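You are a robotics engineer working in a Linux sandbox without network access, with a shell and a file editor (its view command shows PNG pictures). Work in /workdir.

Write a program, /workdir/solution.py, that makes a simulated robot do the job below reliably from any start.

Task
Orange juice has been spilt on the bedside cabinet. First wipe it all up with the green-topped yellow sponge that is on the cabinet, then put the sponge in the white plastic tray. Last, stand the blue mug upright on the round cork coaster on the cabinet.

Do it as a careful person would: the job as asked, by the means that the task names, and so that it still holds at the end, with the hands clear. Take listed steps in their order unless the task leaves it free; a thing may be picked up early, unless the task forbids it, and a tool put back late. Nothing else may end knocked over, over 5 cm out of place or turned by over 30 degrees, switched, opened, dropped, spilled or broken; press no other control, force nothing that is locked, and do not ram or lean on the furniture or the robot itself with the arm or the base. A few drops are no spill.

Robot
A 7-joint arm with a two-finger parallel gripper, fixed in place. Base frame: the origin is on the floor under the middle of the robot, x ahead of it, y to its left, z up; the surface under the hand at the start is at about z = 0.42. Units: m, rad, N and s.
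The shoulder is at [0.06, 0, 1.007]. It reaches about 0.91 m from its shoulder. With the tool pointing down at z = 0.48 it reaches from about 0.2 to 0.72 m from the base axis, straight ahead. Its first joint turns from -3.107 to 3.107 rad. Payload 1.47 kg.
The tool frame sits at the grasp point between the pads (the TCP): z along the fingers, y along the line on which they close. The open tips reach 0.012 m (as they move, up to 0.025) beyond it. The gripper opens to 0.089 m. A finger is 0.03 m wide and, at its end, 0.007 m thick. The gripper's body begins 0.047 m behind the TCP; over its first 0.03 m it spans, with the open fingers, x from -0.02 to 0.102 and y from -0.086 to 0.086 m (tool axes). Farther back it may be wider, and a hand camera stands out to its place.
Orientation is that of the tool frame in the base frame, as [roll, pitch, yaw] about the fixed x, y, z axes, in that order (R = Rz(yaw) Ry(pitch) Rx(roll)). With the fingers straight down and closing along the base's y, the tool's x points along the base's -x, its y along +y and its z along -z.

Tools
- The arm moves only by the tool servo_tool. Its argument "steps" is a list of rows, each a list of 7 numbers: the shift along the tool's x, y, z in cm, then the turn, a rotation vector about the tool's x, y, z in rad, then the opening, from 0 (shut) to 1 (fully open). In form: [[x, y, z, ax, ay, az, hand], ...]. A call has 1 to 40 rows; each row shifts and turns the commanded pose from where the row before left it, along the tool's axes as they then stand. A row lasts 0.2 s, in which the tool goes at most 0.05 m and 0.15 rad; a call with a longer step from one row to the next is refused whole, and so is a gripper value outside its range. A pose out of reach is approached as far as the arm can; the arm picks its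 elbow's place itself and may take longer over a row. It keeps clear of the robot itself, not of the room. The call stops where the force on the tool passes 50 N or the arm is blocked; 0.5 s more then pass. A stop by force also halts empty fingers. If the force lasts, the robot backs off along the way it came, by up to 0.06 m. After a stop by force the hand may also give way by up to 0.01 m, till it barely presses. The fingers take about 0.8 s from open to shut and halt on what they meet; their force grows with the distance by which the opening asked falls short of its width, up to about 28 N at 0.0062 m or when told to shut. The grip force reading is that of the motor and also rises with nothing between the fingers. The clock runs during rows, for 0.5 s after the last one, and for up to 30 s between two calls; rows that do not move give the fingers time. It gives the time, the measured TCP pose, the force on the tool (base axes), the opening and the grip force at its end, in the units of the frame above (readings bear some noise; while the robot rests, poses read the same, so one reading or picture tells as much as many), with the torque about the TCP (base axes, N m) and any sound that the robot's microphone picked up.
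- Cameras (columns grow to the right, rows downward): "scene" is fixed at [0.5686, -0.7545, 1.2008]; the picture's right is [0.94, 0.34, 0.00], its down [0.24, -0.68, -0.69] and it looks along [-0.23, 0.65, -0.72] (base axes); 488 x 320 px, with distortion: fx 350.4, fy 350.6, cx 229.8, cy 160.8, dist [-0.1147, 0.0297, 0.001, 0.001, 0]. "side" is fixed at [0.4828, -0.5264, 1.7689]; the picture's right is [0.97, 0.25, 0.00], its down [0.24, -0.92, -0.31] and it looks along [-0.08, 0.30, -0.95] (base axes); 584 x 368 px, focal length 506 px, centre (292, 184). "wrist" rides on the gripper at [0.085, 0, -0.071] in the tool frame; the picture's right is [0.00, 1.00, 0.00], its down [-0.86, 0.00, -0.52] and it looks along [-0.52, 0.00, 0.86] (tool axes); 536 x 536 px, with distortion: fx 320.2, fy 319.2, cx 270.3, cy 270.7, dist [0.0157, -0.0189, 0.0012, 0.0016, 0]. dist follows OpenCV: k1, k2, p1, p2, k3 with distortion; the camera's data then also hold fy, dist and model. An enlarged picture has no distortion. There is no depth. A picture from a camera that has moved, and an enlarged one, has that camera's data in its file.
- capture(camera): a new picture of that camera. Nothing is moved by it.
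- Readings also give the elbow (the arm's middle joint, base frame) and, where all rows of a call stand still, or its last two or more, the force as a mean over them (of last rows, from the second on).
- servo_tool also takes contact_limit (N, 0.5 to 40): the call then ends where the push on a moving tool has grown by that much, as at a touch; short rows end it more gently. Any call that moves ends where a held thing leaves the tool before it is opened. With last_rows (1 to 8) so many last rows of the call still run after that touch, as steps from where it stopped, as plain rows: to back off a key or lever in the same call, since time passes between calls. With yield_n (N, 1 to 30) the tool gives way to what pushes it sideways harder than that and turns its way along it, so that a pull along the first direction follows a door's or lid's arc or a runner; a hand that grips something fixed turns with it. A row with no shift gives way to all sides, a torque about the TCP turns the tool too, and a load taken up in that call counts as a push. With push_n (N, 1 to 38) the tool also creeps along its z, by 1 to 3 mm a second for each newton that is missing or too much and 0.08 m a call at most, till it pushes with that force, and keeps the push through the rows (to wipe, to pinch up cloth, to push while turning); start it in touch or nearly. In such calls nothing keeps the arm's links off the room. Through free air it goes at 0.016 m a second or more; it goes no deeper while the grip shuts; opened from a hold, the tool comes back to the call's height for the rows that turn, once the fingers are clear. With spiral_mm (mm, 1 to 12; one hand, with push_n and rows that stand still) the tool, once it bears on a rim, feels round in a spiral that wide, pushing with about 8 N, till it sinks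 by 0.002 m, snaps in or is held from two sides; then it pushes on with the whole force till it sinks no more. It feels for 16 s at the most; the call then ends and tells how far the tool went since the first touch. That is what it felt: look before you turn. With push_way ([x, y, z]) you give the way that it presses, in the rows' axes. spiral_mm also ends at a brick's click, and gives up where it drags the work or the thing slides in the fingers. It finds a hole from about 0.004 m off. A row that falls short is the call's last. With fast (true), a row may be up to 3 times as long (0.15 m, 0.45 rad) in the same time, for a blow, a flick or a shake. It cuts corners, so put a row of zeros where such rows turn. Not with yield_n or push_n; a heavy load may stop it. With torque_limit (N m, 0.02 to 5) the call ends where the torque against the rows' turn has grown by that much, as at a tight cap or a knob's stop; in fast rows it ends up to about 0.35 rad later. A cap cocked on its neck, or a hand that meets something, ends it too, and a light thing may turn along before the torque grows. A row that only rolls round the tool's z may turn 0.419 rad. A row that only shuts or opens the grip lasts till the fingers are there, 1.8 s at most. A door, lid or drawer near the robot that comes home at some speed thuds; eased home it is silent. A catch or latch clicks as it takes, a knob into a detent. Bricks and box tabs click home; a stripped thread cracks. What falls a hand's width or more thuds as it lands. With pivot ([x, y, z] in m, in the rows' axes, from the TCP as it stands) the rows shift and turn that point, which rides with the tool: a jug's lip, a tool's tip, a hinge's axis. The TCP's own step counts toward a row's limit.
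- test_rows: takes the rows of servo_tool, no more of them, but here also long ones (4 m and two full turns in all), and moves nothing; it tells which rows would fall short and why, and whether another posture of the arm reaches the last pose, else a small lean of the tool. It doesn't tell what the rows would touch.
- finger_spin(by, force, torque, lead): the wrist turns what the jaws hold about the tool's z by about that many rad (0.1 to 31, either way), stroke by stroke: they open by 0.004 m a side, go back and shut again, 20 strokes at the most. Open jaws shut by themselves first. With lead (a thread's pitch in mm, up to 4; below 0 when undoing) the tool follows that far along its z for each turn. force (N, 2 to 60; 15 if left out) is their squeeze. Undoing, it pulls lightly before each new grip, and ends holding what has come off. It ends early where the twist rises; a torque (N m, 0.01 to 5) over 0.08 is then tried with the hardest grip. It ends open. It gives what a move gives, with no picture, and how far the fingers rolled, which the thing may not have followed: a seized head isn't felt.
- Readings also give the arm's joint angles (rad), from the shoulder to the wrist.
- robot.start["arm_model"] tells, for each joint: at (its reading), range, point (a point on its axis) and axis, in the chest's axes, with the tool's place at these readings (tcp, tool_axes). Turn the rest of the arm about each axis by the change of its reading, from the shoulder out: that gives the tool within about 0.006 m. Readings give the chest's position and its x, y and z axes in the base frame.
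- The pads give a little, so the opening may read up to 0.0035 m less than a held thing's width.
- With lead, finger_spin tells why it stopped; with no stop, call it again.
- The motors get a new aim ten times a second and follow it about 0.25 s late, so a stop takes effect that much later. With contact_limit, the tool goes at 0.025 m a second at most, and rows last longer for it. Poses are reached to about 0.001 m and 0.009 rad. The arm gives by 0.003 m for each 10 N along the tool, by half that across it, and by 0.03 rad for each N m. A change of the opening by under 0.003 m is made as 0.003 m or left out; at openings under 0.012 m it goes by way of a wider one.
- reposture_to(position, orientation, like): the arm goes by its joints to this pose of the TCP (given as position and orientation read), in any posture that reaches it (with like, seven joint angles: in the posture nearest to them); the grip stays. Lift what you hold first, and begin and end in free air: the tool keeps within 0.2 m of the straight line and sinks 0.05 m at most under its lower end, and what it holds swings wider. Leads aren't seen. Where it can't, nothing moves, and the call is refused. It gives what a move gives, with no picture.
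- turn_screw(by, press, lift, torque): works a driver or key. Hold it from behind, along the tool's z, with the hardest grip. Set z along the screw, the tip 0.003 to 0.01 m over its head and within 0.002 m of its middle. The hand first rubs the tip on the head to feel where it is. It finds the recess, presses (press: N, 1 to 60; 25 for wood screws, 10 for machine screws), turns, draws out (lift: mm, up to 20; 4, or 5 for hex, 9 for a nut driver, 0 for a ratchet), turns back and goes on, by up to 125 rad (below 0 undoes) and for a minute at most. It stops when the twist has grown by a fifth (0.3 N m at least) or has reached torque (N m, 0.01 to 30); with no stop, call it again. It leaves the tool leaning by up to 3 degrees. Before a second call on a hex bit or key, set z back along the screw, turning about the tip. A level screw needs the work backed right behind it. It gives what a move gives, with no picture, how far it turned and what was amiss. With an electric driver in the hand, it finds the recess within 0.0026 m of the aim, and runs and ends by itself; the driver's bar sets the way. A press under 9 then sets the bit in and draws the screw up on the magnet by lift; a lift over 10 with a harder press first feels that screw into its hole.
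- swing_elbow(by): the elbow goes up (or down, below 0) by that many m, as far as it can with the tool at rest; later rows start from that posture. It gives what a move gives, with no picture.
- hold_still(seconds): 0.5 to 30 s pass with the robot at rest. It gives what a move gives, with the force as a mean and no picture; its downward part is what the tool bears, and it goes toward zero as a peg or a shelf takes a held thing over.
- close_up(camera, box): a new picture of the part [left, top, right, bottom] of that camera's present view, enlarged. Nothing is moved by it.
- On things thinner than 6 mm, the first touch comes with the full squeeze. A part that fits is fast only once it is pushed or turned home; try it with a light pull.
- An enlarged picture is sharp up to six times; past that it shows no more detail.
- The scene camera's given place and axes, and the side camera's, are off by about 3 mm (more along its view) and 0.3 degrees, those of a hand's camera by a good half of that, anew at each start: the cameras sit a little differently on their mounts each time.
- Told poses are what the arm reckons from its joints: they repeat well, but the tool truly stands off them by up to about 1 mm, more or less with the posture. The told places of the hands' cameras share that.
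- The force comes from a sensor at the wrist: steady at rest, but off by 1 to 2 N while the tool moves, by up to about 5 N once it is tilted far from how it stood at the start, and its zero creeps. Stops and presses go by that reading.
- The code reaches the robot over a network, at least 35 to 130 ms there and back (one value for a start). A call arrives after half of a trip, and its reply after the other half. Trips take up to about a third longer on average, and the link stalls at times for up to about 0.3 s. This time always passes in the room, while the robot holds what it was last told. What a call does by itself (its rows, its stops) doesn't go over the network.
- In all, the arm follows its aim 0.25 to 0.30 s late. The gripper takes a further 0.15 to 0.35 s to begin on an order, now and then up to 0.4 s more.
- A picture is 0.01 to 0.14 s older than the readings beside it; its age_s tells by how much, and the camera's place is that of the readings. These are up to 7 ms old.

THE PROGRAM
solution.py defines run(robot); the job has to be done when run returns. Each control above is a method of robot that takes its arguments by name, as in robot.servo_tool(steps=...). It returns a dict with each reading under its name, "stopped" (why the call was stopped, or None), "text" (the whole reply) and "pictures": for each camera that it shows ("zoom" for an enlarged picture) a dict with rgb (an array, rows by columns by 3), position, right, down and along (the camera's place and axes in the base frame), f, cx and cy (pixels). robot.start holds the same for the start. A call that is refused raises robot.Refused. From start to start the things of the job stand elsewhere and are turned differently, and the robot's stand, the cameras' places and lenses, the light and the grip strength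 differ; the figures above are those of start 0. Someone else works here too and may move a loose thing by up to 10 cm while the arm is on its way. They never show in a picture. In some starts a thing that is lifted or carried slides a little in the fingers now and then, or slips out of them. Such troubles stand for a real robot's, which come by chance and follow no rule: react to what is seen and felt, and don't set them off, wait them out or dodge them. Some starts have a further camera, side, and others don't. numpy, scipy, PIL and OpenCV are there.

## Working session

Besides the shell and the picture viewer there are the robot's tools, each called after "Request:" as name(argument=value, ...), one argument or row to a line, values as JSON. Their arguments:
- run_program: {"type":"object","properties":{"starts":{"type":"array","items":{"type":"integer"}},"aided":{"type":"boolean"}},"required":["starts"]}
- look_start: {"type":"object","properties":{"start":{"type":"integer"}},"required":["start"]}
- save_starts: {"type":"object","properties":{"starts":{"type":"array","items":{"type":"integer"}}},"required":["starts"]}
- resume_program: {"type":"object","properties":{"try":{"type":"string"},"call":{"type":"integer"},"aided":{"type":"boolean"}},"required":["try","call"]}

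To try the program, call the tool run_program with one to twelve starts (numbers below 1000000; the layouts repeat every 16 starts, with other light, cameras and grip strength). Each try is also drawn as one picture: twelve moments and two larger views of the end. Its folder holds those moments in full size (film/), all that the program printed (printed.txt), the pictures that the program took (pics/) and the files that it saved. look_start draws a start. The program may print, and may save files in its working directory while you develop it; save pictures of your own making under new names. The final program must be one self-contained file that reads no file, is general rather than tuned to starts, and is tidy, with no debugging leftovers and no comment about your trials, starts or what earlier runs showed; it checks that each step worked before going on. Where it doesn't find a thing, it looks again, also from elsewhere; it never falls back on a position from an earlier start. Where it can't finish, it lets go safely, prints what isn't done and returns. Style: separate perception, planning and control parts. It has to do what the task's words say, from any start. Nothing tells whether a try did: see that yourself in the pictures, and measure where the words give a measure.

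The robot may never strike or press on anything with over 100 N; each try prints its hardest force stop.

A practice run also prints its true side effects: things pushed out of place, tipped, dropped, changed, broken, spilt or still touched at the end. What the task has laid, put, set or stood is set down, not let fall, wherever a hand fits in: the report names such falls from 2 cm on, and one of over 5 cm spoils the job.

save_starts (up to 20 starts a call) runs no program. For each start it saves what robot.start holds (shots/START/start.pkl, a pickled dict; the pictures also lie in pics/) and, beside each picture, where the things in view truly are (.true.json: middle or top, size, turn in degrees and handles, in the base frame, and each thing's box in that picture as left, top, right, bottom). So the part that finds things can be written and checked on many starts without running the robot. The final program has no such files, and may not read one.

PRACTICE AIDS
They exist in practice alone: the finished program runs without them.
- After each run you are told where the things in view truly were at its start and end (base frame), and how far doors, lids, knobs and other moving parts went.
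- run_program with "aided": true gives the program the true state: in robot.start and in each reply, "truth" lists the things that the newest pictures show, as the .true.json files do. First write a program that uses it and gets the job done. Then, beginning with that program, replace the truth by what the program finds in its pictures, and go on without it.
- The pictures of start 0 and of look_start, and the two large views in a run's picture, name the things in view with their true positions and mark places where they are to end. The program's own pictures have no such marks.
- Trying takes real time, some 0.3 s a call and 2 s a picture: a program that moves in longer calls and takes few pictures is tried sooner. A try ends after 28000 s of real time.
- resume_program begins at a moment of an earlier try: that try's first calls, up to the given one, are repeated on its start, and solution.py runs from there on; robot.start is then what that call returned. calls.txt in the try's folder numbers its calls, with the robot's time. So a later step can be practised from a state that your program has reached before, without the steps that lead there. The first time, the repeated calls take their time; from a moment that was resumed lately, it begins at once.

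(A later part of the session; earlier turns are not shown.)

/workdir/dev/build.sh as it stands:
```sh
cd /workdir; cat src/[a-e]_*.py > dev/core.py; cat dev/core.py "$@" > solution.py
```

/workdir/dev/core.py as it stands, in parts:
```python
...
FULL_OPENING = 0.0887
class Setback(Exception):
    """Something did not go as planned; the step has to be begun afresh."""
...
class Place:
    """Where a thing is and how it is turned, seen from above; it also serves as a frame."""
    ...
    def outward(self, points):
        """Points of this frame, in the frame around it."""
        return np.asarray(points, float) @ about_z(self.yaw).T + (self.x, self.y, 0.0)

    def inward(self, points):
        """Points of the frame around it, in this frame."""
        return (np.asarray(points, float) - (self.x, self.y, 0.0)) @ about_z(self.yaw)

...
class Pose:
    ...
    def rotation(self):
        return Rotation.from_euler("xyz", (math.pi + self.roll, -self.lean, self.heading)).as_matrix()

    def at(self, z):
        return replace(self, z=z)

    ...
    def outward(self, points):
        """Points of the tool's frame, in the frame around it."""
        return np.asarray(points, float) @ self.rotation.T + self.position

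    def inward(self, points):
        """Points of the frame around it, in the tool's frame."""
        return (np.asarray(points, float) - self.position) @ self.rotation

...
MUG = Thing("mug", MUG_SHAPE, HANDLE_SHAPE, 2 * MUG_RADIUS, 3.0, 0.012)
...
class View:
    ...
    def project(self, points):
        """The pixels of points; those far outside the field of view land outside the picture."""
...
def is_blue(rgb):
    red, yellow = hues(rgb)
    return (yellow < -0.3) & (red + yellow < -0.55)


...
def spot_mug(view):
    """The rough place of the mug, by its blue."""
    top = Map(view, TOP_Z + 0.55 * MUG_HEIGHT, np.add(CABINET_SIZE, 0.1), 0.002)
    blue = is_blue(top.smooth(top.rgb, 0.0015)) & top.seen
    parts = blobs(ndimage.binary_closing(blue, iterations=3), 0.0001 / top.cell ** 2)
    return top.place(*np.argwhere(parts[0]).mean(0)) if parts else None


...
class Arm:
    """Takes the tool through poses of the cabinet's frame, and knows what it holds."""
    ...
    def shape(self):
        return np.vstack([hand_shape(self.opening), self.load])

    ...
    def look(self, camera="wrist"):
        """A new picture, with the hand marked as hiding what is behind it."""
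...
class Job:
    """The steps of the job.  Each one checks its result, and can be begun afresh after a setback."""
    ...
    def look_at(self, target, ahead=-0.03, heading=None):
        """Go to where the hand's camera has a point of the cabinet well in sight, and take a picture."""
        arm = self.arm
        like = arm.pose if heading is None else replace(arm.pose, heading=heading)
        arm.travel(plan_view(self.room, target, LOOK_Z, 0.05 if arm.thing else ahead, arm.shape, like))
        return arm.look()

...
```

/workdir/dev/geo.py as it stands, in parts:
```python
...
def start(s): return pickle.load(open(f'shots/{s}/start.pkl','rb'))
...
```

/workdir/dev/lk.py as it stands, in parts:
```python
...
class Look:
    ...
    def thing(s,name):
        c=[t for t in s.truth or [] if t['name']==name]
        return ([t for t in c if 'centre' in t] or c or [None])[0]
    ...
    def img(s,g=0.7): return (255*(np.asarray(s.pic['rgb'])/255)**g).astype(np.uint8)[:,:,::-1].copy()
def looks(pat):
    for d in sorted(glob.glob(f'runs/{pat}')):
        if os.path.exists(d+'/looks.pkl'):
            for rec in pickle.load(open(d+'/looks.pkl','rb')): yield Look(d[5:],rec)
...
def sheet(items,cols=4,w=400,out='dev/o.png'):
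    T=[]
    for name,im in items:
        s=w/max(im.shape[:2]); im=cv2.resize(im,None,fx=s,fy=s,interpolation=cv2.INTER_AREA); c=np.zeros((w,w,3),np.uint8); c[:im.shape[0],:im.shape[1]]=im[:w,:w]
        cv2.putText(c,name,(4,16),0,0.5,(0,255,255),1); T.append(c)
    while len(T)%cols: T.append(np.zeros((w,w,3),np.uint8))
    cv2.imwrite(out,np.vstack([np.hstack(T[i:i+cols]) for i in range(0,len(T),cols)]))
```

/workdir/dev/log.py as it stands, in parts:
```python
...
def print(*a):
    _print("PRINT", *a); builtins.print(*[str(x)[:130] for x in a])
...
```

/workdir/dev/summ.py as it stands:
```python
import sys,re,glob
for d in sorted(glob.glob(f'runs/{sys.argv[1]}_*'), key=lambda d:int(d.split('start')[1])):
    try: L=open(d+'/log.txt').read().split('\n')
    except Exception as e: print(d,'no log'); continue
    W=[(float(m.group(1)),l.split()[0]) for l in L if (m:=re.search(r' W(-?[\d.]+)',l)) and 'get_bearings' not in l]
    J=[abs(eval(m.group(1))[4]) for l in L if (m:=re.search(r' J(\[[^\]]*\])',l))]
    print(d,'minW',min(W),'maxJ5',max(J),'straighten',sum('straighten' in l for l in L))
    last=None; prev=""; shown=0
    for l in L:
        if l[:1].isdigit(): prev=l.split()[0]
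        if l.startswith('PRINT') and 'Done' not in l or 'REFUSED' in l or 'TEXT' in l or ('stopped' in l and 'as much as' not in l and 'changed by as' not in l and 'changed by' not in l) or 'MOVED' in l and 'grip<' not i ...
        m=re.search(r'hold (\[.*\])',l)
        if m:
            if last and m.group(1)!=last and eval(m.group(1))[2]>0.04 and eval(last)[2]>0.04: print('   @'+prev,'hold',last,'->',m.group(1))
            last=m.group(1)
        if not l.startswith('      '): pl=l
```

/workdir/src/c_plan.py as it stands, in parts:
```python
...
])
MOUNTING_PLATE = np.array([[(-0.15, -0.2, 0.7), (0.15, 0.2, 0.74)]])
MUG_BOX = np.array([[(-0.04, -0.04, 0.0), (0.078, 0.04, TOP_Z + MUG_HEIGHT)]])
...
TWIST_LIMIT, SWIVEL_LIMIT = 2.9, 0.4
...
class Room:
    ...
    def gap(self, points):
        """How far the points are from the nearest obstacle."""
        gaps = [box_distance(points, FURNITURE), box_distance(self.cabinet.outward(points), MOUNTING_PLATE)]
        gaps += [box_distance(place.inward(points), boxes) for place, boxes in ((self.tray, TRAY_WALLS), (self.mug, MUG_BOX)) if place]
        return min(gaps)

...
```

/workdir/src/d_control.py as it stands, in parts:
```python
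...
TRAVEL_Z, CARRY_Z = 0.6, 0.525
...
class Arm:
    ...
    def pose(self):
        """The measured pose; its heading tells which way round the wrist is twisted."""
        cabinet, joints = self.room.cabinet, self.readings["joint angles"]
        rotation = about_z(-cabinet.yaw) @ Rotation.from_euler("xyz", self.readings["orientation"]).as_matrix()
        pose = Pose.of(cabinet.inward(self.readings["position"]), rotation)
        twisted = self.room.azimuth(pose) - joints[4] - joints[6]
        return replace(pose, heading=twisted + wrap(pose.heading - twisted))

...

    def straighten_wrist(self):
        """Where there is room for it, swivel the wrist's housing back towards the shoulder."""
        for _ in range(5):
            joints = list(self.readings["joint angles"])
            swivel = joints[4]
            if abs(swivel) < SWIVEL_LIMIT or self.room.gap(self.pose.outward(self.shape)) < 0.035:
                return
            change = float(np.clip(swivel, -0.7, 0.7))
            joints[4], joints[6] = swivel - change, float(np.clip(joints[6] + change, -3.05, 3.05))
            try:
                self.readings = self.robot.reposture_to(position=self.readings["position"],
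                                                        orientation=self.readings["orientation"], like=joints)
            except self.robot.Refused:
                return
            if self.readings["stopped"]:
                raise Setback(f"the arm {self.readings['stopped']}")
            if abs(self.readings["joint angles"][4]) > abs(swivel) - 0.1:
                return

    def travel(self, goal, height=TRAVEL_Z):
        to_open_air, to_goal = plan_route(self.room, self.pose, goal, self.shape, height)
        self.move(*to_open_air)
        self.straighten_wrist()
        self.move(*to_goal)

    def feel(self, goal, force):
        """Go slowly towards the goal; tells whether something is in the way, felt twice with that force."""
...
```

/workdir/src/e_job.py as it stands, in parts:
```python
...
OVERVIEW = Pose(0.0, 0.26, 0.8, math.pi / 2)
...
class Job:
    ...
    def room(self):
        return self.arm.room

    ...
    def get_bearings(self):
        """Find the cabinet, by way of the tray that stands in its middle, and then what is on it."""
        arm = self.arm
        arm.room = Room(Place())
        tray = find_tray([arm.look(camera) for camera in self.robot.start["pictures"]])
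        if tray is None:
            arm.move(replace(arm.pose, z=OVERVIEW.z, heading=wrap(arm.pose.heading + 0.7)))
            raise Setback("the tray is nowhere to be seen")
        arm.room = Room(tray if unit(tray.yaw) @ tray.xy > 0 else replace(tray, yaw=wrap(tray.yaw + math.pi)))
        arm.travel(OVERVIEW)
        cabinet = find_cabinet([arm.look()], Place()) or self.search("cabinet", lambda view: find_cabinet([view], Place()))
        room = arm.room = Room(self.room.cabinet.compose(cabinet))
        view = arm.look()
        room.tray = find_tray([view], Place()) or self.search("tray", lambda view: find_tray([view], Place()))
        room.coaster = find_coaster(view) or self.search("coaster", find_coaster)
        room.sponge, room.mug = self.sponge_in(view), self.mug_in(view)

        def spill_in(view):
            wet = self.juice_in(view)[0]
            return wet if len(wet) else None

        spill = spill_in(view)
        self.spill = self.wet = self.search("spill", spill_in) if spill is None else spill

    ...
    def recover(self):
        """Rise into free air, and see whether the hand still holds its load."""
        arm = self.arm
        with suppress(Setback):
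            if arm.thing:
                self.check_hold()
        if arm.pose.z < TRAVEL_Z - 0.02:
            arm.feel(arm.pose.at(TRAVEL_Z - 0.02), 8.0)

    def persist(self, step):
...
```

```bash
cd /workdir && grep -h "rub\|wipe" runs/011_start5/log.txt | head -12 | cut -c1-190; python3 - <<'EOF'
p='src/d_control.py'; s=open(p).read()
i=s.index('    def straighten_wrist'); j=s.index('    def travel')
s=s[:i]+'''    def straighten(self):
        """Where there is room for it, untwist the arm about the joints whose axes have come into line.

        That keeps the elbow the right way round and the wrist's housing turned towards the shoulder.
        """
        worst = math.inf
        for _ in range(6):
            joints = np.array(self.readings["joint angles"])
            twists = np.array([joints[2] if abs(joints[1]) < 0.45 else 0.0, joints[4]])
            last, worst = worst, np.abs(twists).max()
            if not SWIVEL_LIMIT < worst < last - 0.1 or self.room.gap(self.pose.outward(self.shape)) < 0.035:
                return
            joints[[2, 4]] -= np.clip(twists, -0.7, 0.7)
            joints[[0, 6]] += np.clip(twists, -0.7, 0.7)
            try:
                self.readings = self.robot.reposture_to(position=self.readings["position"], like=np.clip(joints, -3.05, 3.05).tolist(),
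                                                        orientation=self.readings["orientation"])
            except self.robot.Refused:
                return
            if self.readings["stopped"]:
                raise Setback(f"the arm {self.readings['stopped']}")

'''+s[j:]
s=s.replace("self.straighten_wrist()","self.straighten()")
open(p,'w').write(s)
p='src/e_job.py'; s=open(p).read()
s=s.replace("        arm.travel(OVERVIEW)\n","        arm.straighten()\n        arm.travel(OVERVIEW)\n")
s=s.replace('''        if arm.pose.z < TRAVEL_Z - 0.02:
            arm.feel(arm.pose.at(TRAVEL_Z - 0.02), 8.0)
''','''        height = max(arm.pose.z, TRAVEL_Z - 0.02)
        if arm.pose.z < height:
            arm.feel(arm.pose.at(height), 8.0)
        if arm.pose.z < height - 0.01:
            arm.feel(replace(arm.pose, x=arm.pose.x / 2, z=height), 8.0)
''')
open(p,'w').write(s)
p='src/c_plan.py'; s=open(p).read()
s=s.replace("MOUNTING_PLATE = np.array([[(-0.15, -0.2, 0.7), (0.15, 0.2, 0.74)]])","MOUNTING_PLATE = np.array([[(-0.17, -0.22, 0.68), (0.17, 0.22, 0.76)]])  # in the base frame, with the margin that the arm keeps")
open(p,'w').write(s)
EOF
sh dev/build.sh dev/log.py; cat dev/t3.py | head -60
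```

```text
5 look<take_sponge<wipe_up capture {'camera': 'wrist'}
6 t11 move<take_sponge<wipe_up n4 [0.034 0.177 0.500 h90 l-0.00] o0.0888 g0 F[0.2, 0.3, -0.1] J[0.1, 1.1, -0.1, 2.0, -1.3, -0.1, -0.2] 
7 t14 feel<take_sponge<wipe_up n13 [0.035 0.176 0.456 h90 l0.01] o0.0888 g0 F[0.2, 0.0, 0.0] J[0.2, 1.3, -0.1, 1.9, -1.3, -0.1, -0.1] 
8 t17 grip<take_sponge<wipe_up n3 [0.036 0.177 0.458 h90 l0.01] o0.0439 g8 F[0.0, -0.5, 4.8] J[0.2, 1.3, -0.2, 1.9, -1.3, -0.2, -0.1] 
9 t18 move<take_sponge<wipe_up n6 [0.034 0.176 0.533 h90 l-0.00] o0.0432 g6 F[0.1, -0.1, -0.4] J[0.1, 1.0, 0.0, 2.1, -1.3, 0.0, -0.3] 
10 look<take_sponge<wipe_up capture {'camera': 'wrist'}
11 t22 move<travel<wipe_up n8 [-0.054 0.179 0.484 h90 l-0.01] o0.0432 g7 F[0.2, -0.1, -0.1] J[0.8, 1.3, -0.5, 2.3, -0.9, -0.6, -0.1] 
12 t24 feel<wipe_up<<module> n11 [-0.054 0.179 0.464 h90 l0.00] o0.0436 g7 F[0.3, 0.3, 0.6] J[0.7, 1.4, -0.4, 2.2, -0.9, -0.6, -0.2] stopped in row 7: the force on the tool changed by as muc
13 t33 rub<wipe_up<<module> n40 [-0.104 0.212 0.457 h91 l0.01] o0.0439 g8 F[0.5, 3.2, 4.9] J[0.9, 1.4, -0.4, 2.3, -0.7, -0.6, -0.2] 
14 t41 rub<wipe_up<<module> n40 [-0.121 0.180 0.457 h90 l0.01] o0.0439 g7 F[-0.2, 3.4, 5.5] J[0.9, 1.4, -0.4, 2.4, -0.6, -0.7, -0.3] 
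15 t50 rub<wipe_up<<module> n40 [-0.053 0.196 0.458 h91 l0.01] o0.0439 g8 F[0.3, 3.3, 4.7] J[0.6, 1.3, -0.3, 2.2, -0.7, -0.5, -0.4] 
16 t59 rub<wipe_up<<module> n40 [-0.104 0.183 0.457 h91 l0.01] o0.0439 g8 F[0.0, 3.6, 4.9] J[0.8, 1.4, -0.3, 2.4, -0.5, -0.7, -0.4] 
import sys,time; sys.path.insert(0,'dev')
from geo import *; from core import *
D=np.degrees
wet=np.array([(x,y) for x in np.arange(-0.14,-0.05,0.004) for y in np.arange(0.21,0.335,0.004) if np.hypot(x+0.095,y-0.26)<0.047 or np.hypot(x+0.11,y-0.322)<0.012])
for s in range(16):
    T=things(s); ct=Place(*T['tray'],T['yaw']).compose(Place(-0.005,0.01)); I=lambda k:ct.inward([*T[k],0])[:2]
    room=Room(ct); room.tray=Place(*I('tray')); room.coaster=Place(*I('coaster'))
    sp=Place(*I('sponge'),T['syaw']-ct.yaw); mug=Place(*I('mug'),T['handle']-ct.yaw)
    t0=time.time(); h,op=plan_sponge_hold(room,sp,wet); t1=time.time(); g=room.unwound(h.on(sp,TOP_Z)); h2=replace(h,roll=0,y=0)
    shape=np.vstack([hand_shape(0.042),h2.inward(SPONGE_SHAPE)])
    st=plan_strokes(room,wet,h2,shape,g); t2=time.time()
    spot=plan_mug_spot(room,room.coaster); mh=plan_mug_hold(room,mug,spot); t3=time.time(); pk=room.unwound(mh.on(mug,TOP_Z))
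    pl,c=plan_landing(room,spot,mh,HANDLE_SHAPE,pk); fs=plan_free_spot(room,mh,pk); t4=time.time()
    H=hand_shape(FULL_OPENING)
    print(s,'sp h%d l%.2f r%.2f op%.3f cl%.3f'%(D(wrap(g.heading)),g.lean,g.roll,op,room.clearance(g,hand_shape(op))),'| wipe h%d n%d'%(D(st[0].heading),len(st)),np.array([p.position[:2] for p in st]).min(0).round(2),np.array([p.position[:2] for p in st]).max(0).round(2),
      '| mug h%d l%.1f d%d cl%.3f'%(D(wrap(pk.heading)),pk.lean,D(-mh.heading),room.clearance(pk,H)),
      '| land h%d tw%d cl%.3f mug%.3f c%.2f'%(D(wrap(pl.heading)),D(room.twist(pl)),room.clearance(pl,H),room.gap(pl.outward(mh.inward(MUG_SHAPE))),c),fs.xy.round(2),'t %.1f %.1f %.1f %.1f'%(t1-t0,t2-t1,t3-t2,t4-t3))
```

Request:
run_program(
  starts=[5,21,28],
  aided=true,
)

```text
start 5: the program ran to its end; ended at 180 s after 79 calls; force stops 0; side effects: none; picture: runs/018_start5/film.png
truly, at the start (base frame, m): sponge middle [0.43, 0.1, 0.436]; white plastic tray middle [0.4, -0.09, 0.45], turned -90.0 degrees; mug middle [0.277, -0.383, 0.467], turned -9.0 degrees; coaster top [0.437, 0.221, 0.426], turned -86.0 degrees; room light switch middle [0.587, 0.0, 0.553], turned to 7.0 degrees (shut -7.0, open 7.0); sofa light switch middle [0.587, -0.026, 0.553], turned to 7.0 degrees (shut -7.0, open 7.0); bed light switch middle [0.587, -0.051, 0.553], turned to 7.0 degrees (shut -7.0, open 7.0); reading light switch middle [0.587, -0.077, 0.553], turned to -7.0 degrees (shut -7.0, open 7.0); fan switch middle [0.587, -0.102, 0.553], turned to -7.0 degrees (shut -7.0, open 7.0); coaster middle [0.437, 0.221, 0.423], turned -86.0 degrees; telephone line plug middle [0.586, -0.134, 0.523], turned -90.0 degrees; checked cloth middle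 [0.406, -0.096, 0.429], its own corners [[0.318, 0.008, 0.427], [0.309, -0.011, 0.429], [0.361, 0.008, 0.426], [0.353, 0.014, 0.432]], 26% lying open; telephone line cord middle [0.555, -0.217, 0.435]
truly, at the end (base frame, m): sponge middle [0.4, -0.084, 0.444]; white plastic tray middle [0.4, -0.09, 0.45], turned -90.0 degrees; mug middle [0.457, 0.218, 0.473], turned -8.0 degrees; coaster top [0.437, 0.221, 0.426], turned -86.0 degrees; coaster middle [0.437, 0.221, 0.423], turned -86.0 degrees; room light switch middle [0.587, 0.0, 0.553], turned to 7.0 degrees (shut -7.0, open 7.0); sofa light switch middle [0.587, -0.026, 0.553], turned to 7.0 degrees (shut -7.0, open 7.0); bed light switch middle [0.587, -0.051, 0.553], turned to 7.0 degrees (shut -7.0, open 7.0); reading light switch middle [0.587, -0.077, 0.553], turned to -7.0 degrees (shut -7.0, open 7.0); fan switch middle [0.587, -0.102, 0.553], turned to -7.0 degrees (shut -7.0, open 7.0); checked cloth middle [0.406, -0.096, 0.429], its own corners [[0.318, 0.009, 0.427], [0.308, -0.011, 0.428], [0.361, 0.008, 0.426], [0.353, 0.014, 0.432]], 26% lying open
truly, parts that move: room light switch turns from -7 (shut) to 7 (open) degrees: 7 at the start, 7 to 7 on the way, 7 at the end; sofa light switch turns from -7 (shut) to 7 (open) degrees: 7 at the start, 7 to 7 on the way, 7 at the end; bed light switch turns from -7 (shut) to 7 (open) degrees: 7 at the start, 7 to 7 on the way, 7 at the end; reading light switch turns from -7 (shut) to 7 (open) degrees: -7 at the start, -7 to -7 on the way, -7 at the end; fan switch turns from -7 (shut) to 7 (open) degrees: -7 at the start, -7 to -7 on the way, -7 at the end; lower bedside drawer slides from 0 (shut) to 260 (open) mm: 0 at the start, 0 to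 0 on the way, 0 at the end; zero key slides from 0 (shut) to 2 (open) mm: -0 at the start, -0 to -0 on the way, -0 at the end; star key slides from 0 (shut) to 2 (open) mm: -0 at the start, -0 to -0 on the way, -0 at the end
Done: the juice is wiped up, the sponge is in the tray and the mug stands on the coaster.

start 21: the program ran to its end; ended at 173 s after 79 calls; force stops 0; side effects: none; picture: runs/018_start21/film.png
truly, at the start (base frame, m): sponge middle [0.43, 0.1, 0.436]; white plastic tray middle [0.4, -0.09, 0.45], turned -90.0 degrees; mug middle [0.277, -0.383, 0.467], turned -9.0 degrees; coaster top [0.437, 0.221, 0.426], turned -86.0 degrees; coaster middle [0.437, 0.221, 0.423], turned -86.0 degrees; room light switch middle [0.587, 0.0, 0.553], turned to 7.0 degrees (shut -7.0, open 7.0); sofa light switch middle [0.587, -0.025, 0.553], turned to 7.0 degrees (shut -7.0, open 7.0); bed light switch middle [0.587, -0.051, 0.553], turned to 7.0 degrees (shut -7.0, open 7.0); reading light switch middle [0.587, -0.076, 0.553], turned to -7.0 degrees (shut -7.0, open 7.0)
truly, at the end (base frame, m): sponge middle [0.402, -0.085, 0.444]; white plastic tray middle [0.4, -0.09, 0.45], turned -90.0 degrees; mug middle [0.451, 0.215, 0.473], turned -29.0 degrees; coaster top [0.437, 0.221, 0.426], turned -86.0 degrees; coaster middle [0.437, 0.221, 0.423], turned -86.0 degrees; room light switch middle [0.587, 0.0, 0.553], turned to 7.0 degrees (shut -7.0, open 7.0); sofa light switch middle [0.587, -0.025, 0.553], turned to 7.0 degrees (shut -7.0, open 7.0); bed light switch middle [0.587, -0.051, 0.553], turned to 7.0 degrees (shut -7.0, open 7.0); reading light switch middle [0.587, -0.076, 0.553], turned to -7.0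 degrees (shut -7.0, open 7.0); fan switch middle [0.587, -0.102, 0.553], turned to -7.0 degrees (shut -7.0, open 7.0); checked cloth middle [0.406, -0.096, 0.429], its own corners [[0.318, 0.008, 0.427], [0.309, -0.011, 0.428], [0.361, 0.008, 0.426], [0.353, 0.014, 0.431]], 26% lying open
truly, parts that move: room light switch turns from -7 (shut) to 7 (open) degrees: 7 at the start, 7 to 7 on the way, 7 at the end; sofa light switch turns from -7 (shut) to 7 (open) degrees: 7 at the start, 7 to 7 on the way, 7 at the end; bed light switch turns from -7 (shut) to 7 (open) degrees: 7 at the start, 7 to 7 on the way, 7 at the end; reading light switch turns from -7 (shut) to 7 (open) degrees: -7 at the start, -7 to -7 on the way, -7 at the end; fan switch turns from -7 (shut) to 7 (open) degrees: -7 at the start, -7 to -7 on the way, -7 at the end; upper bedside drawer slides from 0 (shut) to 260 (open) mm: 0 at the start, 0 to 0 on the way, 0 at the end; lower bedside drawer slides from 0 (shut) to 260 (open) mm: 0 at the start, 0 to 0 on the way, 0 at the end; one key slides from 0 (shut) to 2 (open) mm: -0 at the start, -0 to -0 on the way, -0 at the end
Done: the juice is wiped up, the sponge is in the tray and the mug stands on the coaster.

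start 28: the program ran to its end; ended at 193 s after 83 calls; force stops 0; side effects: none; picture: runs/018_start28/film.png
truly, at the start (base frame, m): sponge middle [0.505, 0.148, 0.436]; white plastic tray middle [0.5, -0.09, 0.45], turned -90.0 degrees; mug middle [0.355, -0.411, 0.467], turned 176.0 degrees; coaster top [0.63, 0.195, 0.426], turned 128.0 degrees; room light switch middle [0.687, 0.0, 0.553], turned to 7.0 degrees (shut -7.0, open 7.0); sofa light switch middle [0.687, -0.026, 0.553], turned to 7.0 degrees (shut -7.0, open 7.0)
truly, at the end (base frame, m): sponge middle [0.496, -0.084, 0.444]; white plastic tray middle [0.5, -0.09, 0.45], turned -90.0 degrees; mug middle [0.64, 0.179, 0.473], turned -59.0 degrees; coaster top [0.63, 0.195, 0.426], turned 128.0 degrees; room light switch middle [0.687, 0.0, 0.553], turned to 7.0 degrees (shut -7.0, open 7.0); coaster middle [0.63, 0.195, 0.423], turned 128.0 degrees; sofa light switch middle [0.687, -0.026, 0.553], turned to 7.0 degrees (shut -7.0, open 7.0); bed light switch middle [0.687, -0.051, 0.553], turned to 7.0 degrees (shut -7.0, open 7.0); reading light switch middle [0.687, -0.077, 0.553], turned to -7.0 degrees (shut -7.0, open 7.0); fan switch middle [0.687, -0.102, 0.553], turned to -7.0 degrees (shut -7.0, open 7.0); telephone line plug middle [0.686, -0.134, 0.523], turned -90.0 degrees; checked cloth middle [0.506, -0.096, 0.429], its own corners [[0.418, 0.008, 0.427], [0.409, -0.011, 0.428], [0.461, 0.008, 0.426], [0.453, 0.014, 0.432]], 26% lying open
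truly, parts that move: room light switch turns from -7 (shut) to 7 (open) degrees: 7 at the start, 7 to 7 on the way, 7 at the end; sofa light switch turns from -7 (shut) to 7 (open) degrees: 7 at the start, 7 to 7 on the way, 7 at the end; bed light switch turns from -7 (shut) to 7 (open) degrees: 7 at the start, 7 to 7 on the way, 7 at the end; reading light switch turns from -7 (shut) to 7 (open) degrees: -7 at the start, -7 to -7 on the way, -7 at the end; fan switch turns from -7 (shut) to 7 (open) degrees: -7 at the start, -7 to -7 on the way, -7 at the end; zero key slides from 0 (shut) to 2 (open) mm: -0 at the start, -0 to -0 on the way, -0 at the end; star key slides from 0 (shut) to 2 (open) mm: -0 at the start, -0 to -0 on the way, -0 at the end; eight key slides from 0 (shut) to 2 (open) mm: -0 at the start, -0 to -0 on the way, -0 at the end
Done: the juice is wiped up, the sponge is in the tray and the mug stands on the coaster.
```

```bash
cd /workdir && cp solution.py dev/sol_018.py; python3 dev/summ.py 018 | cut -c1-200; grep -v "truth\|look<" runs/018_start5/log.txt | cut -c1-170 | head -26; grep -v "truth\|look<" runs/018_start28/log.txt | cut -c1-170 | head -6; for s in 6 10 15; do grep -B8 -A1 "0.076, 0.873\|0.084, 0.0, -0.29\|0.072, 0.0, -0.01" runs/017_start$s/log.txt | head -10 | cut -c1-150; echo; done
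```

```text
runs/018_start5 minW (0.014, '24') maxJ5 0.5 straighten 1
runs/018_start21 minW (0.011, '23') maxJ5 0.6 straighten 1
   @63 hold [0.0, 0.0, 0.065, 0.175, -0.2, 0.0] -> [-0.005, -0.001, 0.06, 0.175, -0.2, 0.0]
runs/018_start28 minW (0.04, '59') maxJ5 0.9 straighten 3
4 t3 straighten<get_bearings<_run_code n0 [0.036 0.168 0.715 h180 l0.00] o0.0888 g0 F[-0.1, 0.1, -0.3] J[0.2, 0.3, 0.0, 2.6, -0.1, 0.3, -2.9] W0.176 
5 t8 move<travel<get_bearings n20 [-0.000 0.260 0.800 h90 l0.00] o0.0888 g0 F[0.4, -0.1, 0.0] J[0.3, 0.0, 0.2, 2.6, -0.0, 0.5, -1.1] W0.195 
6 t9 move<travel<get_bearings n4 [-0.000 0.260 0.800 h90 l0.00] o0.0888 g0 F[0.2, 0.1, -0.1] J[0.3, 0.0, 0.2, 2.6, 0.0, 0.6, -1.1] W0.193 
9 t12 move<travel<look_at n3 [0.002 0.250 0.800 h90 l0.00] o0.0888 g0 F[0.2, 0.1, -0.3] J[0.3, 0.0, 0.2, 2.6, 0.0, 0.6, -1.1] W0.191 
10 t14 move<travel<look_at n7 [0.035 0.208 0.710 h90 l0.00] o0.0888 g0 F[0.0, 0.4, -0.1] J[0.2, 0.3, 0.1, 2.5, -0.1, 0.3, -1.1] W0.163 
12 t16 move<travel<close_in n3 [0.035 0.208 0.710 h90 l0.00] o0.0888 g0 F[0.0, 0.4, -0.3] J[0.2, 0.3, 0.1, 2.5, -0.1, 0.3, -1.1] W0.163 
13 t19 move<travel<close_in n11 [0.034 0.177 0.550 h90 l-0.30] o0.0888 g0 F[0.3, -0.3, -0.2] J[0.6, 0.9, -0.2, 2.2, -0.5, 0.2, -0.6] W0.121 
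15 t22 feel<close_in<take_sponge n14 [0.035 0.175 0.500 h90 l-0.30] o0.0888 g0 F[0.5, -0.4, -0.3] J[0.6, 1.1, -0.2, 2.1, -0.5, 0.1, -0.6] W0.116 
17 t26 feel<close_in<take_sponge n13 [0.035 0.176 0.455 h90 l-0.30] o0.0888 g0 F[0.3, -0.2, -0.3] J[0.6, 1.3, -0.2, 2.0, -0.5, 0.1, -0.6] W0.117 
18 t28 grip<take_sponge<wipe_up n3 [0.036 0.177 0.457 h90 l-0.30] o0.0439 g8 F[0.1, 0.0, 4.5] J[0.6, 1.3, -0.2, 2.0, -0.5, 0.1, -0.6] W0.117 
19 t30 move<take_sponge<wipe_up n6 [0.035 0.176 0.535 h90 l-0.30] o0.0432 g6 F[0.3, -0.4, -0.2] J[0.6, 1.0, -0.2, 2.2, -0.5, 0.1, -0.6] W0.117 
20 t36 move<travel<wipe_up n18 [0.001 0.210 0.560 h-0 l-0.30] o0.0432 g6 F[0.1, 0.2, 0.2] J[0.3, 0.9, 0.0, 2.2, 0.2, 0.4, 0.1] W0.144 
21 t38 move<travel<wipe_up n10 [-0.141 0.211 0.490 h0 l-0.30] o0.0432 g6 F[0.0, 0.3, 0.3] J[0.3, 1.1, 0.2, 2.4, 0.3, -0.1, 0.1] W0.037 
22 t41 feel<wipe_up n13 [-0.141 0.210 0.462 h0 l-0.30] o0.0436 g7 F[0.5, 0.3, 1.3] J[0.3, 1.2, 0.2, 2.3, 0.3, -0.1, 0.1] W0.037 stopped in row 10: the force on the tool c
23 t42 feel<wipe_up n6 [-0.141 0.210 0.461 h0 l-0.30] o0.0436 g6 F[0.0, 0.4, 1.7] J[0.3, 1.2, 0.2, 2.3, 0.3, -0.1, 0.1] W0.036 stopped in row 3: the force on the tool cha
24 t51 rub<wipe_up n40 [-0.159 0.266 0.456 h-0 l-0.29] o0.0439 g7 F[3.1, 0.1, 5.3] J[0.5, 1.2, 0.2, 2.3, 0.3, -0.1, 0.2] W0.014 
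25 t59 rub<wipe_up n40 [-0.112 0.265 0.455 h-0 l-0.31] o0.0439 g8 F[-3.4, 0.2, 5.1] J[0.4, 1.2, 0.2, 2.2, 0.3, 0.0, 0.2] W0.065 
26 t68 rub<wipe_up n40 [-0.036 0.210 0.456 h-0 l-0.31] o0.0439 g8 F[-3.8, 0.4, 5.1] J[0.3, 1.2, 0.1, 2.1, 0.2, 0.2, 0.1] W0.142 
27 t77 rub<wipe_up n40 [-0.076 0.301 0.456 h-1 l-0.30] o0.0439 g7 F[2.1, -1.1, 4.4] J[0.5, 1.2, 0.1, 2.0, 0.3, 0.1, 0.3] W0.070 
28 t79 rub<wipe_up n7 [-0.154 0.303 0.456 h-0 l-0.29] o0.0439 g8 F[3.0, 0.3, 4.9] J[0.5, 1.2, 0.2, 2.2, 0.3, -0.1, 0.3] W0.028 
29 t82 move<travel<look_at n11 [-0.156 0.302 0.709 h-0 l-0.30] o0.0432 g6 F[-0.1, 0.2, -0.2] J[0.6, 0.2, 0.2, 2.7, 0.4, 0.5, 0.5] W0.175 
30 t84 move<travel<look_at n6 [-0.147 0.257 0.710 h-0 l-0.00] o0.0432 g6 F[-0.1, 0.1, -0.4] J[0.8, 0.1, -0.0, 3.0, -0.0, 0.1, 0.8] W0.152 
32 t89 move<travel<look_at n20 [-0.040 0.179 0.711 h90 l0.00] o0.0432 g6 F[0.2, 0.1, -0.7] J[-0.0, 0.2, 0.3, 2.8, -0.3, 0.2, -1.0] W0.174 
33 t91 move<travel<look_at n5 [-0.090 0.178 0.710 h90 l0.00] o0.0432 g6 F[0.1, -0.1, -0.3] J[0.0, 0.1, 0.3, 2.9, -0.4, 0.1, -0.9] W0.158 
35 t97 move<travel<hover n24 [-0.000 -0.006 0.711 h-35 l-0.30] o0.0432 g6 F[-0.3, 0.4, -0.6] J[-0.1, 0.4, -0.1, 2.4, 0.2, 0.6, 0.1] W0.144 
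36 t99 move<travel<hover n8 [0.005 -0.008 0.560 h-35 l-0.30] o0.0432 g6 F[-0.4, 0.6, -0.4] J[-0.2, 0.9, -0.0, 2.2, 0.4, 0.4, 0.0] W0.128 
4 t2 straighten<get_bearings<_run_code n0 [-0.158 0.232 0.781 h180 l-0.00] o0.0889 g0 F[-0.2, 0.1, 0.0] J[0.4, -0.1, 0.0, 2.8, 0.0, 0.4, -2.7] W0.235 
5 t8 move<travel<get_bearings n22 [0.000 0.260 0.799 h90 l-0.00] o0.0889 g0 F[-0.1, 0.0, -0.1] J[0.6, 0.3, -0.2, 2.2, 0.1, 0.6, -1.3] W0.209 
6 t9 move<travel<get_bearings n4 [0.000 0.260 0.801 h90 l-0.00] o0.0889 g0 F[0.1, 0.1, -0.1] J[0.6, 0.3, -0.2, 2.2, 0.1, 0.6, -1.3] W0.209 
9 t11 move<travel<look_at n3 [0.008 0.252 0.801 h90 l-0.00] o0.0889 g0 F[0.0, 0.1, -0.1] J[0.6, 0.3, -0.2, 2.2, 0.1, 0.6, -1.3] W0.201 
10 t13 move<travel<look_at n7 [0.009 0.261 0.710 h90 l-0.00] o0.0889 g0 F[0.1, 0.1, 0.1] J[0.6, 0.5, -0.2, 2.2, 0.2, 0.4, -1.3] W0.203 
12 t15 move<travel<close_in n3 [0.009 0.261 0.710 h90 l-0.00] o0.0889 g0 F[0.2, 0.1, 0.0] J[0.6, 0.5, -0.2, 2.2, 0.2, 0.4, -1.3] W0.203 
74 t180 move<travel<hover n6 [0.093 0.327 0.590 h-105 l-0.20] o0.0772 g22 F[-0.5, 0.2, -2.7] J[0.3, 1.0, 0.1, 1.9, 0.3, 0.2, 1.9] W0.122 
      truth mug [0.077, 0.319, 0.564] -157.0 tilt 4
75 look<check_hold<hover wrist hold [0.0, 0.0, 0.065, 0.873, -0.2, 0.0]
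76 t184 feel<set_down<stand_mug n15 [0.093 0.327 0.535 h-105 l-0.20] o0.0772 g21 F[-0.3, 0.2, -2.8] J[0.3, 1.1, 0.1, 1.8, 0.3, 0.1, 1.9] W0.103 
      truth mug [0.077, 0.318, 0.506] -157.0 tilt 4
77 look<check_hold<set_down wrist hold [0.0, 0.0, 0.065, 0.873, -0.2, 0.0]
78 t187 feel<set_down<stand_mug n5 [0.093 0.328 0.522 h-105 l-0.12] o0.0772 g22 F[-0.2, 0.0, -2.9] J[0.4, 1.2, 0.0, 1.8, 0.3, 0.2, 2.0] W0.086 
      truth mug [0.077, 0.318, 0.494] -157.0 tilt 1
79 look<check_hold<set_down wrist hold [-0.001, -0.001, 0.076, 0.873, -0.12, 0.0]
80 t189 feel<set_down<stand_mug n10 [0.094 0.328 0.502 h-105 l-0.12] o0.0772 g22 F[-0.2, 0.2, -2.1] J[0.4, 1.2, 0.0, 1.7, 0.3, 0.2, 2.0] W0.074 stoppe

      truth mug [-0.143, -0.348, 0.569] 0.0 tilt 2
64 look<check_hold<take_mug wrist hold [0.0, 0.0, 0.07, 0.0, -0.4, 0.0]
65 t167 move<travel<hover n20 [0.002 0.100 0.596 h-50 l-0.40] o0.0772 g22 F[0.0, -0.2, -3.0] J[0.0, 0.8, -0.0, 2.1, 0.6, 0.6, 0.3] W0.127 
      truth mug [0.011, 0.088, 0.558] -50.0 tilt 6
66 t168 straighten_wrist<travel<hover n0 [0.002 0.100 0.596 h-50 l-0.41] o0.0772 g23 F[-0.1, 0.0, -3.1] J[-0.3, 0.8, 0.2, 2.1, 0.2, 0.5, 0.5] W0.143 
67 t171 move<travel<hover n11 [0.027 0.324 0.594 h-50 l-0.39] o0.0772 g23 F[-0.1, -0.3, -2.9] J[0.1, 0.9, 0.3, 1.9, 0.3, 0.4, 0.9] W0.114 
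      truth mug [0.037, 0.312, 0.555] -50.0 tilt 6
68 look<check_hold<hover wrist hold [0.0, 0.0, 0.07, 0.0, -0.4, 0.0]
69 look<stand_mug<_run_code wrist hold [0.0, 0.0, 0.084, 0.0, -0.29, 0.0]
70 t174 move<travel<hover n3 [0.027 0.324 0.609 h-50 l-0.39] o0.0772 g23 F[0.0, -0.1, -3.2] J[0.1, 0.9, 0.3, 2.0, 0.3, 0.5, 0.9] W0.115 

62 t152 move<take_mug<stand_mug n9 [-0.116 -0.323 0.588 h12 l-0.10] o0.0768 g26 F[0.0, 0.3, -3.1] J[-0.8, 0.9, -0.1, 2.0, 0.1, 0.3, -1.2] W0.138 
      truth mug [-0.097, -0.318, 0.564] 12.0 tilt 4
63 look<check_hold<take_mug wrist hold [0.0, 0.0, 0.062, 0.0, -0.1, 0.0]
64 t157 move<travel<hover n18 [-0.041 0.100 0.588 h12 l-0.10] o0.0772 g26 F[0.0, 0.0, -3.1] J[0.2, 0.7, -0.0, 2.5, 0.3, 0.1, -0.4] W0.172 
      truth mug [-0.022, 0.104, 0.558] 12.0 tilt 5
65 t160 move<travel<hover n9 [-0.020 0.277 0.587 h12 l-0.09] o0.0772 g26 F[-0.1, 0.2, -3.0] J[0.6, 0.8, -0.1, 2.2, 0.4, 0.2, -0.1] W0.154 
      truth mug [-0.001, 0.281, 0.557] 12.0 tilt 4
66 look<check_hold<hover wrist hold [0.0, 0.0, 0.062, 0.0, -0.1, 0.0]
67 look<stand_mug<_run_code wrist hold [-0.004, 0.0, 0.072, 0.0, -0.01, 0.0]
68 t162 move<travel<hover n3 [-0.020 0.277 0.597 h12 l-0.09] o0.0772 g26 F[0.0, 0.2, -3.1] J[0.7, 0.8, -0.1, 2.2, 0.4, 0.2, -0.1] W0.162 
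```

```bash
cd /workdir && cat > dev/t.py <<'EOF'
import sys,time; sys.path.insert(0,'dev')
from lk import *
it=[]
for L in looks('014_start12'):
    if 72<=L.n<=105 and L.thing('mug'):
        v=L.view; t=L.thing('mug'); c=v.project(L.cab.inward(t['centre']))
        if not (0<c[0]<v.rgb.shape[1] and 0<c[1]<v.rgb.shape[0]): continue
        im=L.img(); m=is_blue(cv2.GaussianBlur(v.rgb,(0,0),1)); r=120 if L.cam=='wrist' else 40
        im2=im.copy(); im2[m]=(255,0,255)
        pad=lambda a:np.pad(a,((r,r),(r,r),(0,0)))[int(c[1]):int(c[1])+2*r,int(c[0]):int(c[0])+2*r]
        it+= [(f'{L.n} {L.cam}',pad(im)),('',pad(im2))]; T=t
print(T); sheet(it[:12],4,380)
EOF
python3 dev/t.py; ls runs/015_start12/pics
```

```text
{'name': 'mug', 'centre': [0.369, -0.353, 0.451], 'size': [0.116, 0.078, 0.095], 'yaw': 137.0, 'tilt': 89, 'foot_top_z': [0.389, 0.512], 'handles': [[0.329, -0.326, 0.427]]}
096_wrist.json
096_wrist.png
099_wrist.json
099_wrist.png
102_wrist.json
102_wrist.png
```

View /workdir/dev/o.png

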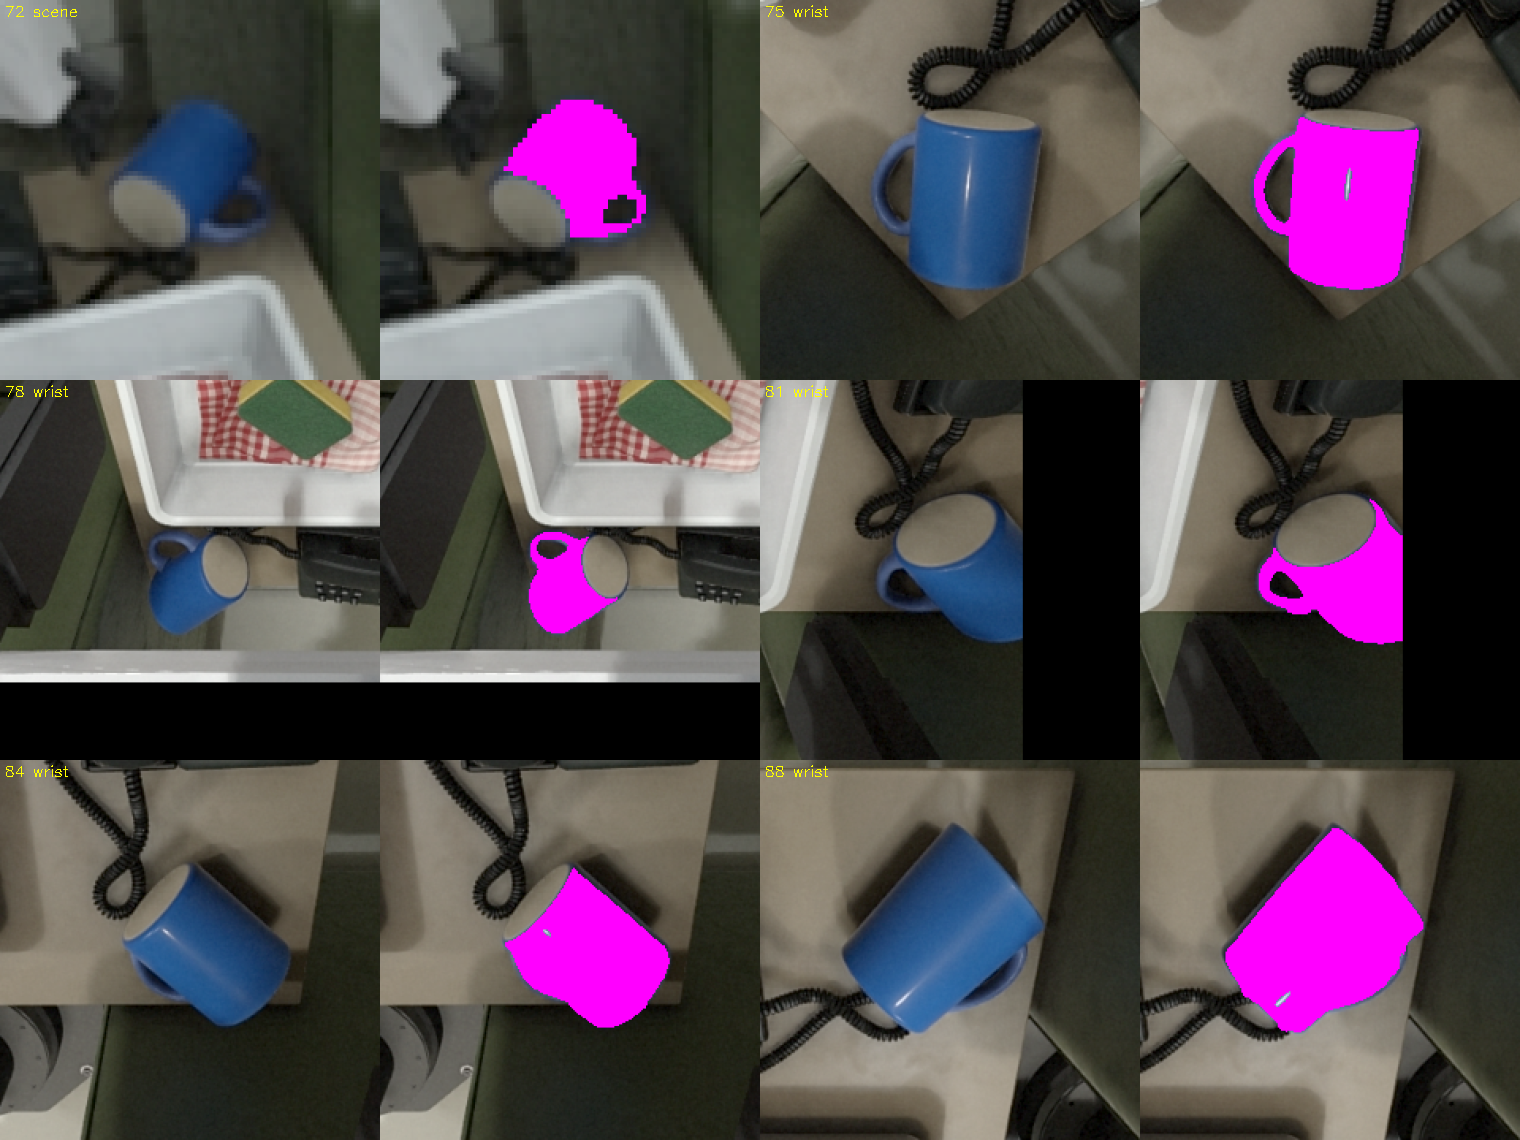

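```bash
cd /workdir && cat > dev/drop.py <<'EOF'

# ---- development: deliberate drops ----
import random
_DROPS = [1]
_follow = Arm.follow
_STATE = {"left": None}
def _follow2(self, start, poses, **options):
    if self.thing is MUG and _DROPS[0] > 0 and not options and len(poses) > 3:
        if _STATE["left"] is None:
            rnd = random.Random(int(abs(self.robot.start["joint angles"][0] * 1000 + self.robot.start["position"][1] * 1e4)) + _DROPS[0] + _SEED)
            _STATE["left"] = rnd.randint(*_RANGE)
        if _STATE["left"] < len(poses) - 2:
            k = _STATE["left"]; _DROPS[0] -= 1; _STATE["left"] = None
            rows = []
            for i, (last, pose) in enumerate(zip([start] + poses, poses)):
                shift = last.rotation.T @ (pose.position - last.position)
                turn = Rotation.from_matrix(last.rotation.T @ pose.rotation).as_rotvec()
                rows.append([float(v) for v in (*(100 * shift), *turn, 0.0 if i < k else 1.0)])
            self.readings = self.robot.servo_tool(steps=rows[:min(k + 6, 40)])
            self.readings = self.robot.hold_still(seconds=1.5)
            self.asked_opening = FULL_OPENING
            print("DROPPED near", np.round(poses[k].position, 3))
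            return "let it fall"
        _STATE["left"] -= len(poses) - 2
    return _follow(self, start, poses, **options)
Arm.follow = _follow2
def _skip(self):
    self.wet = None
Job.wipe_up = _skip
_SEED, _RANGE = 0, (6, 30)
EOF
cat > dev/drop_data.py <<'EOF'
_stand = Job.stand_mug
def _stand2(self):
    if _DROPS[0] > 0: return _stand(self)
    arm = self.arm
    rough = spot_mug(arm.look("scene")) or Place()
    for k, h in enumerate((0.0, 0.5 * math.pi, -0.5 * math.pi, 0.9 * math.pi)):
        v = self.look_at(np.clip(rough.xy, (-0.17, -0.34), (0.17, 0.34)), heading=h)
        rough = spot_mug(v) or rough
Job.stand_mug = _stand2
EOF
sh dev/build.sh dev/log.py dev/drop.py dev/drop_data.py
```

```text
(no output)
```

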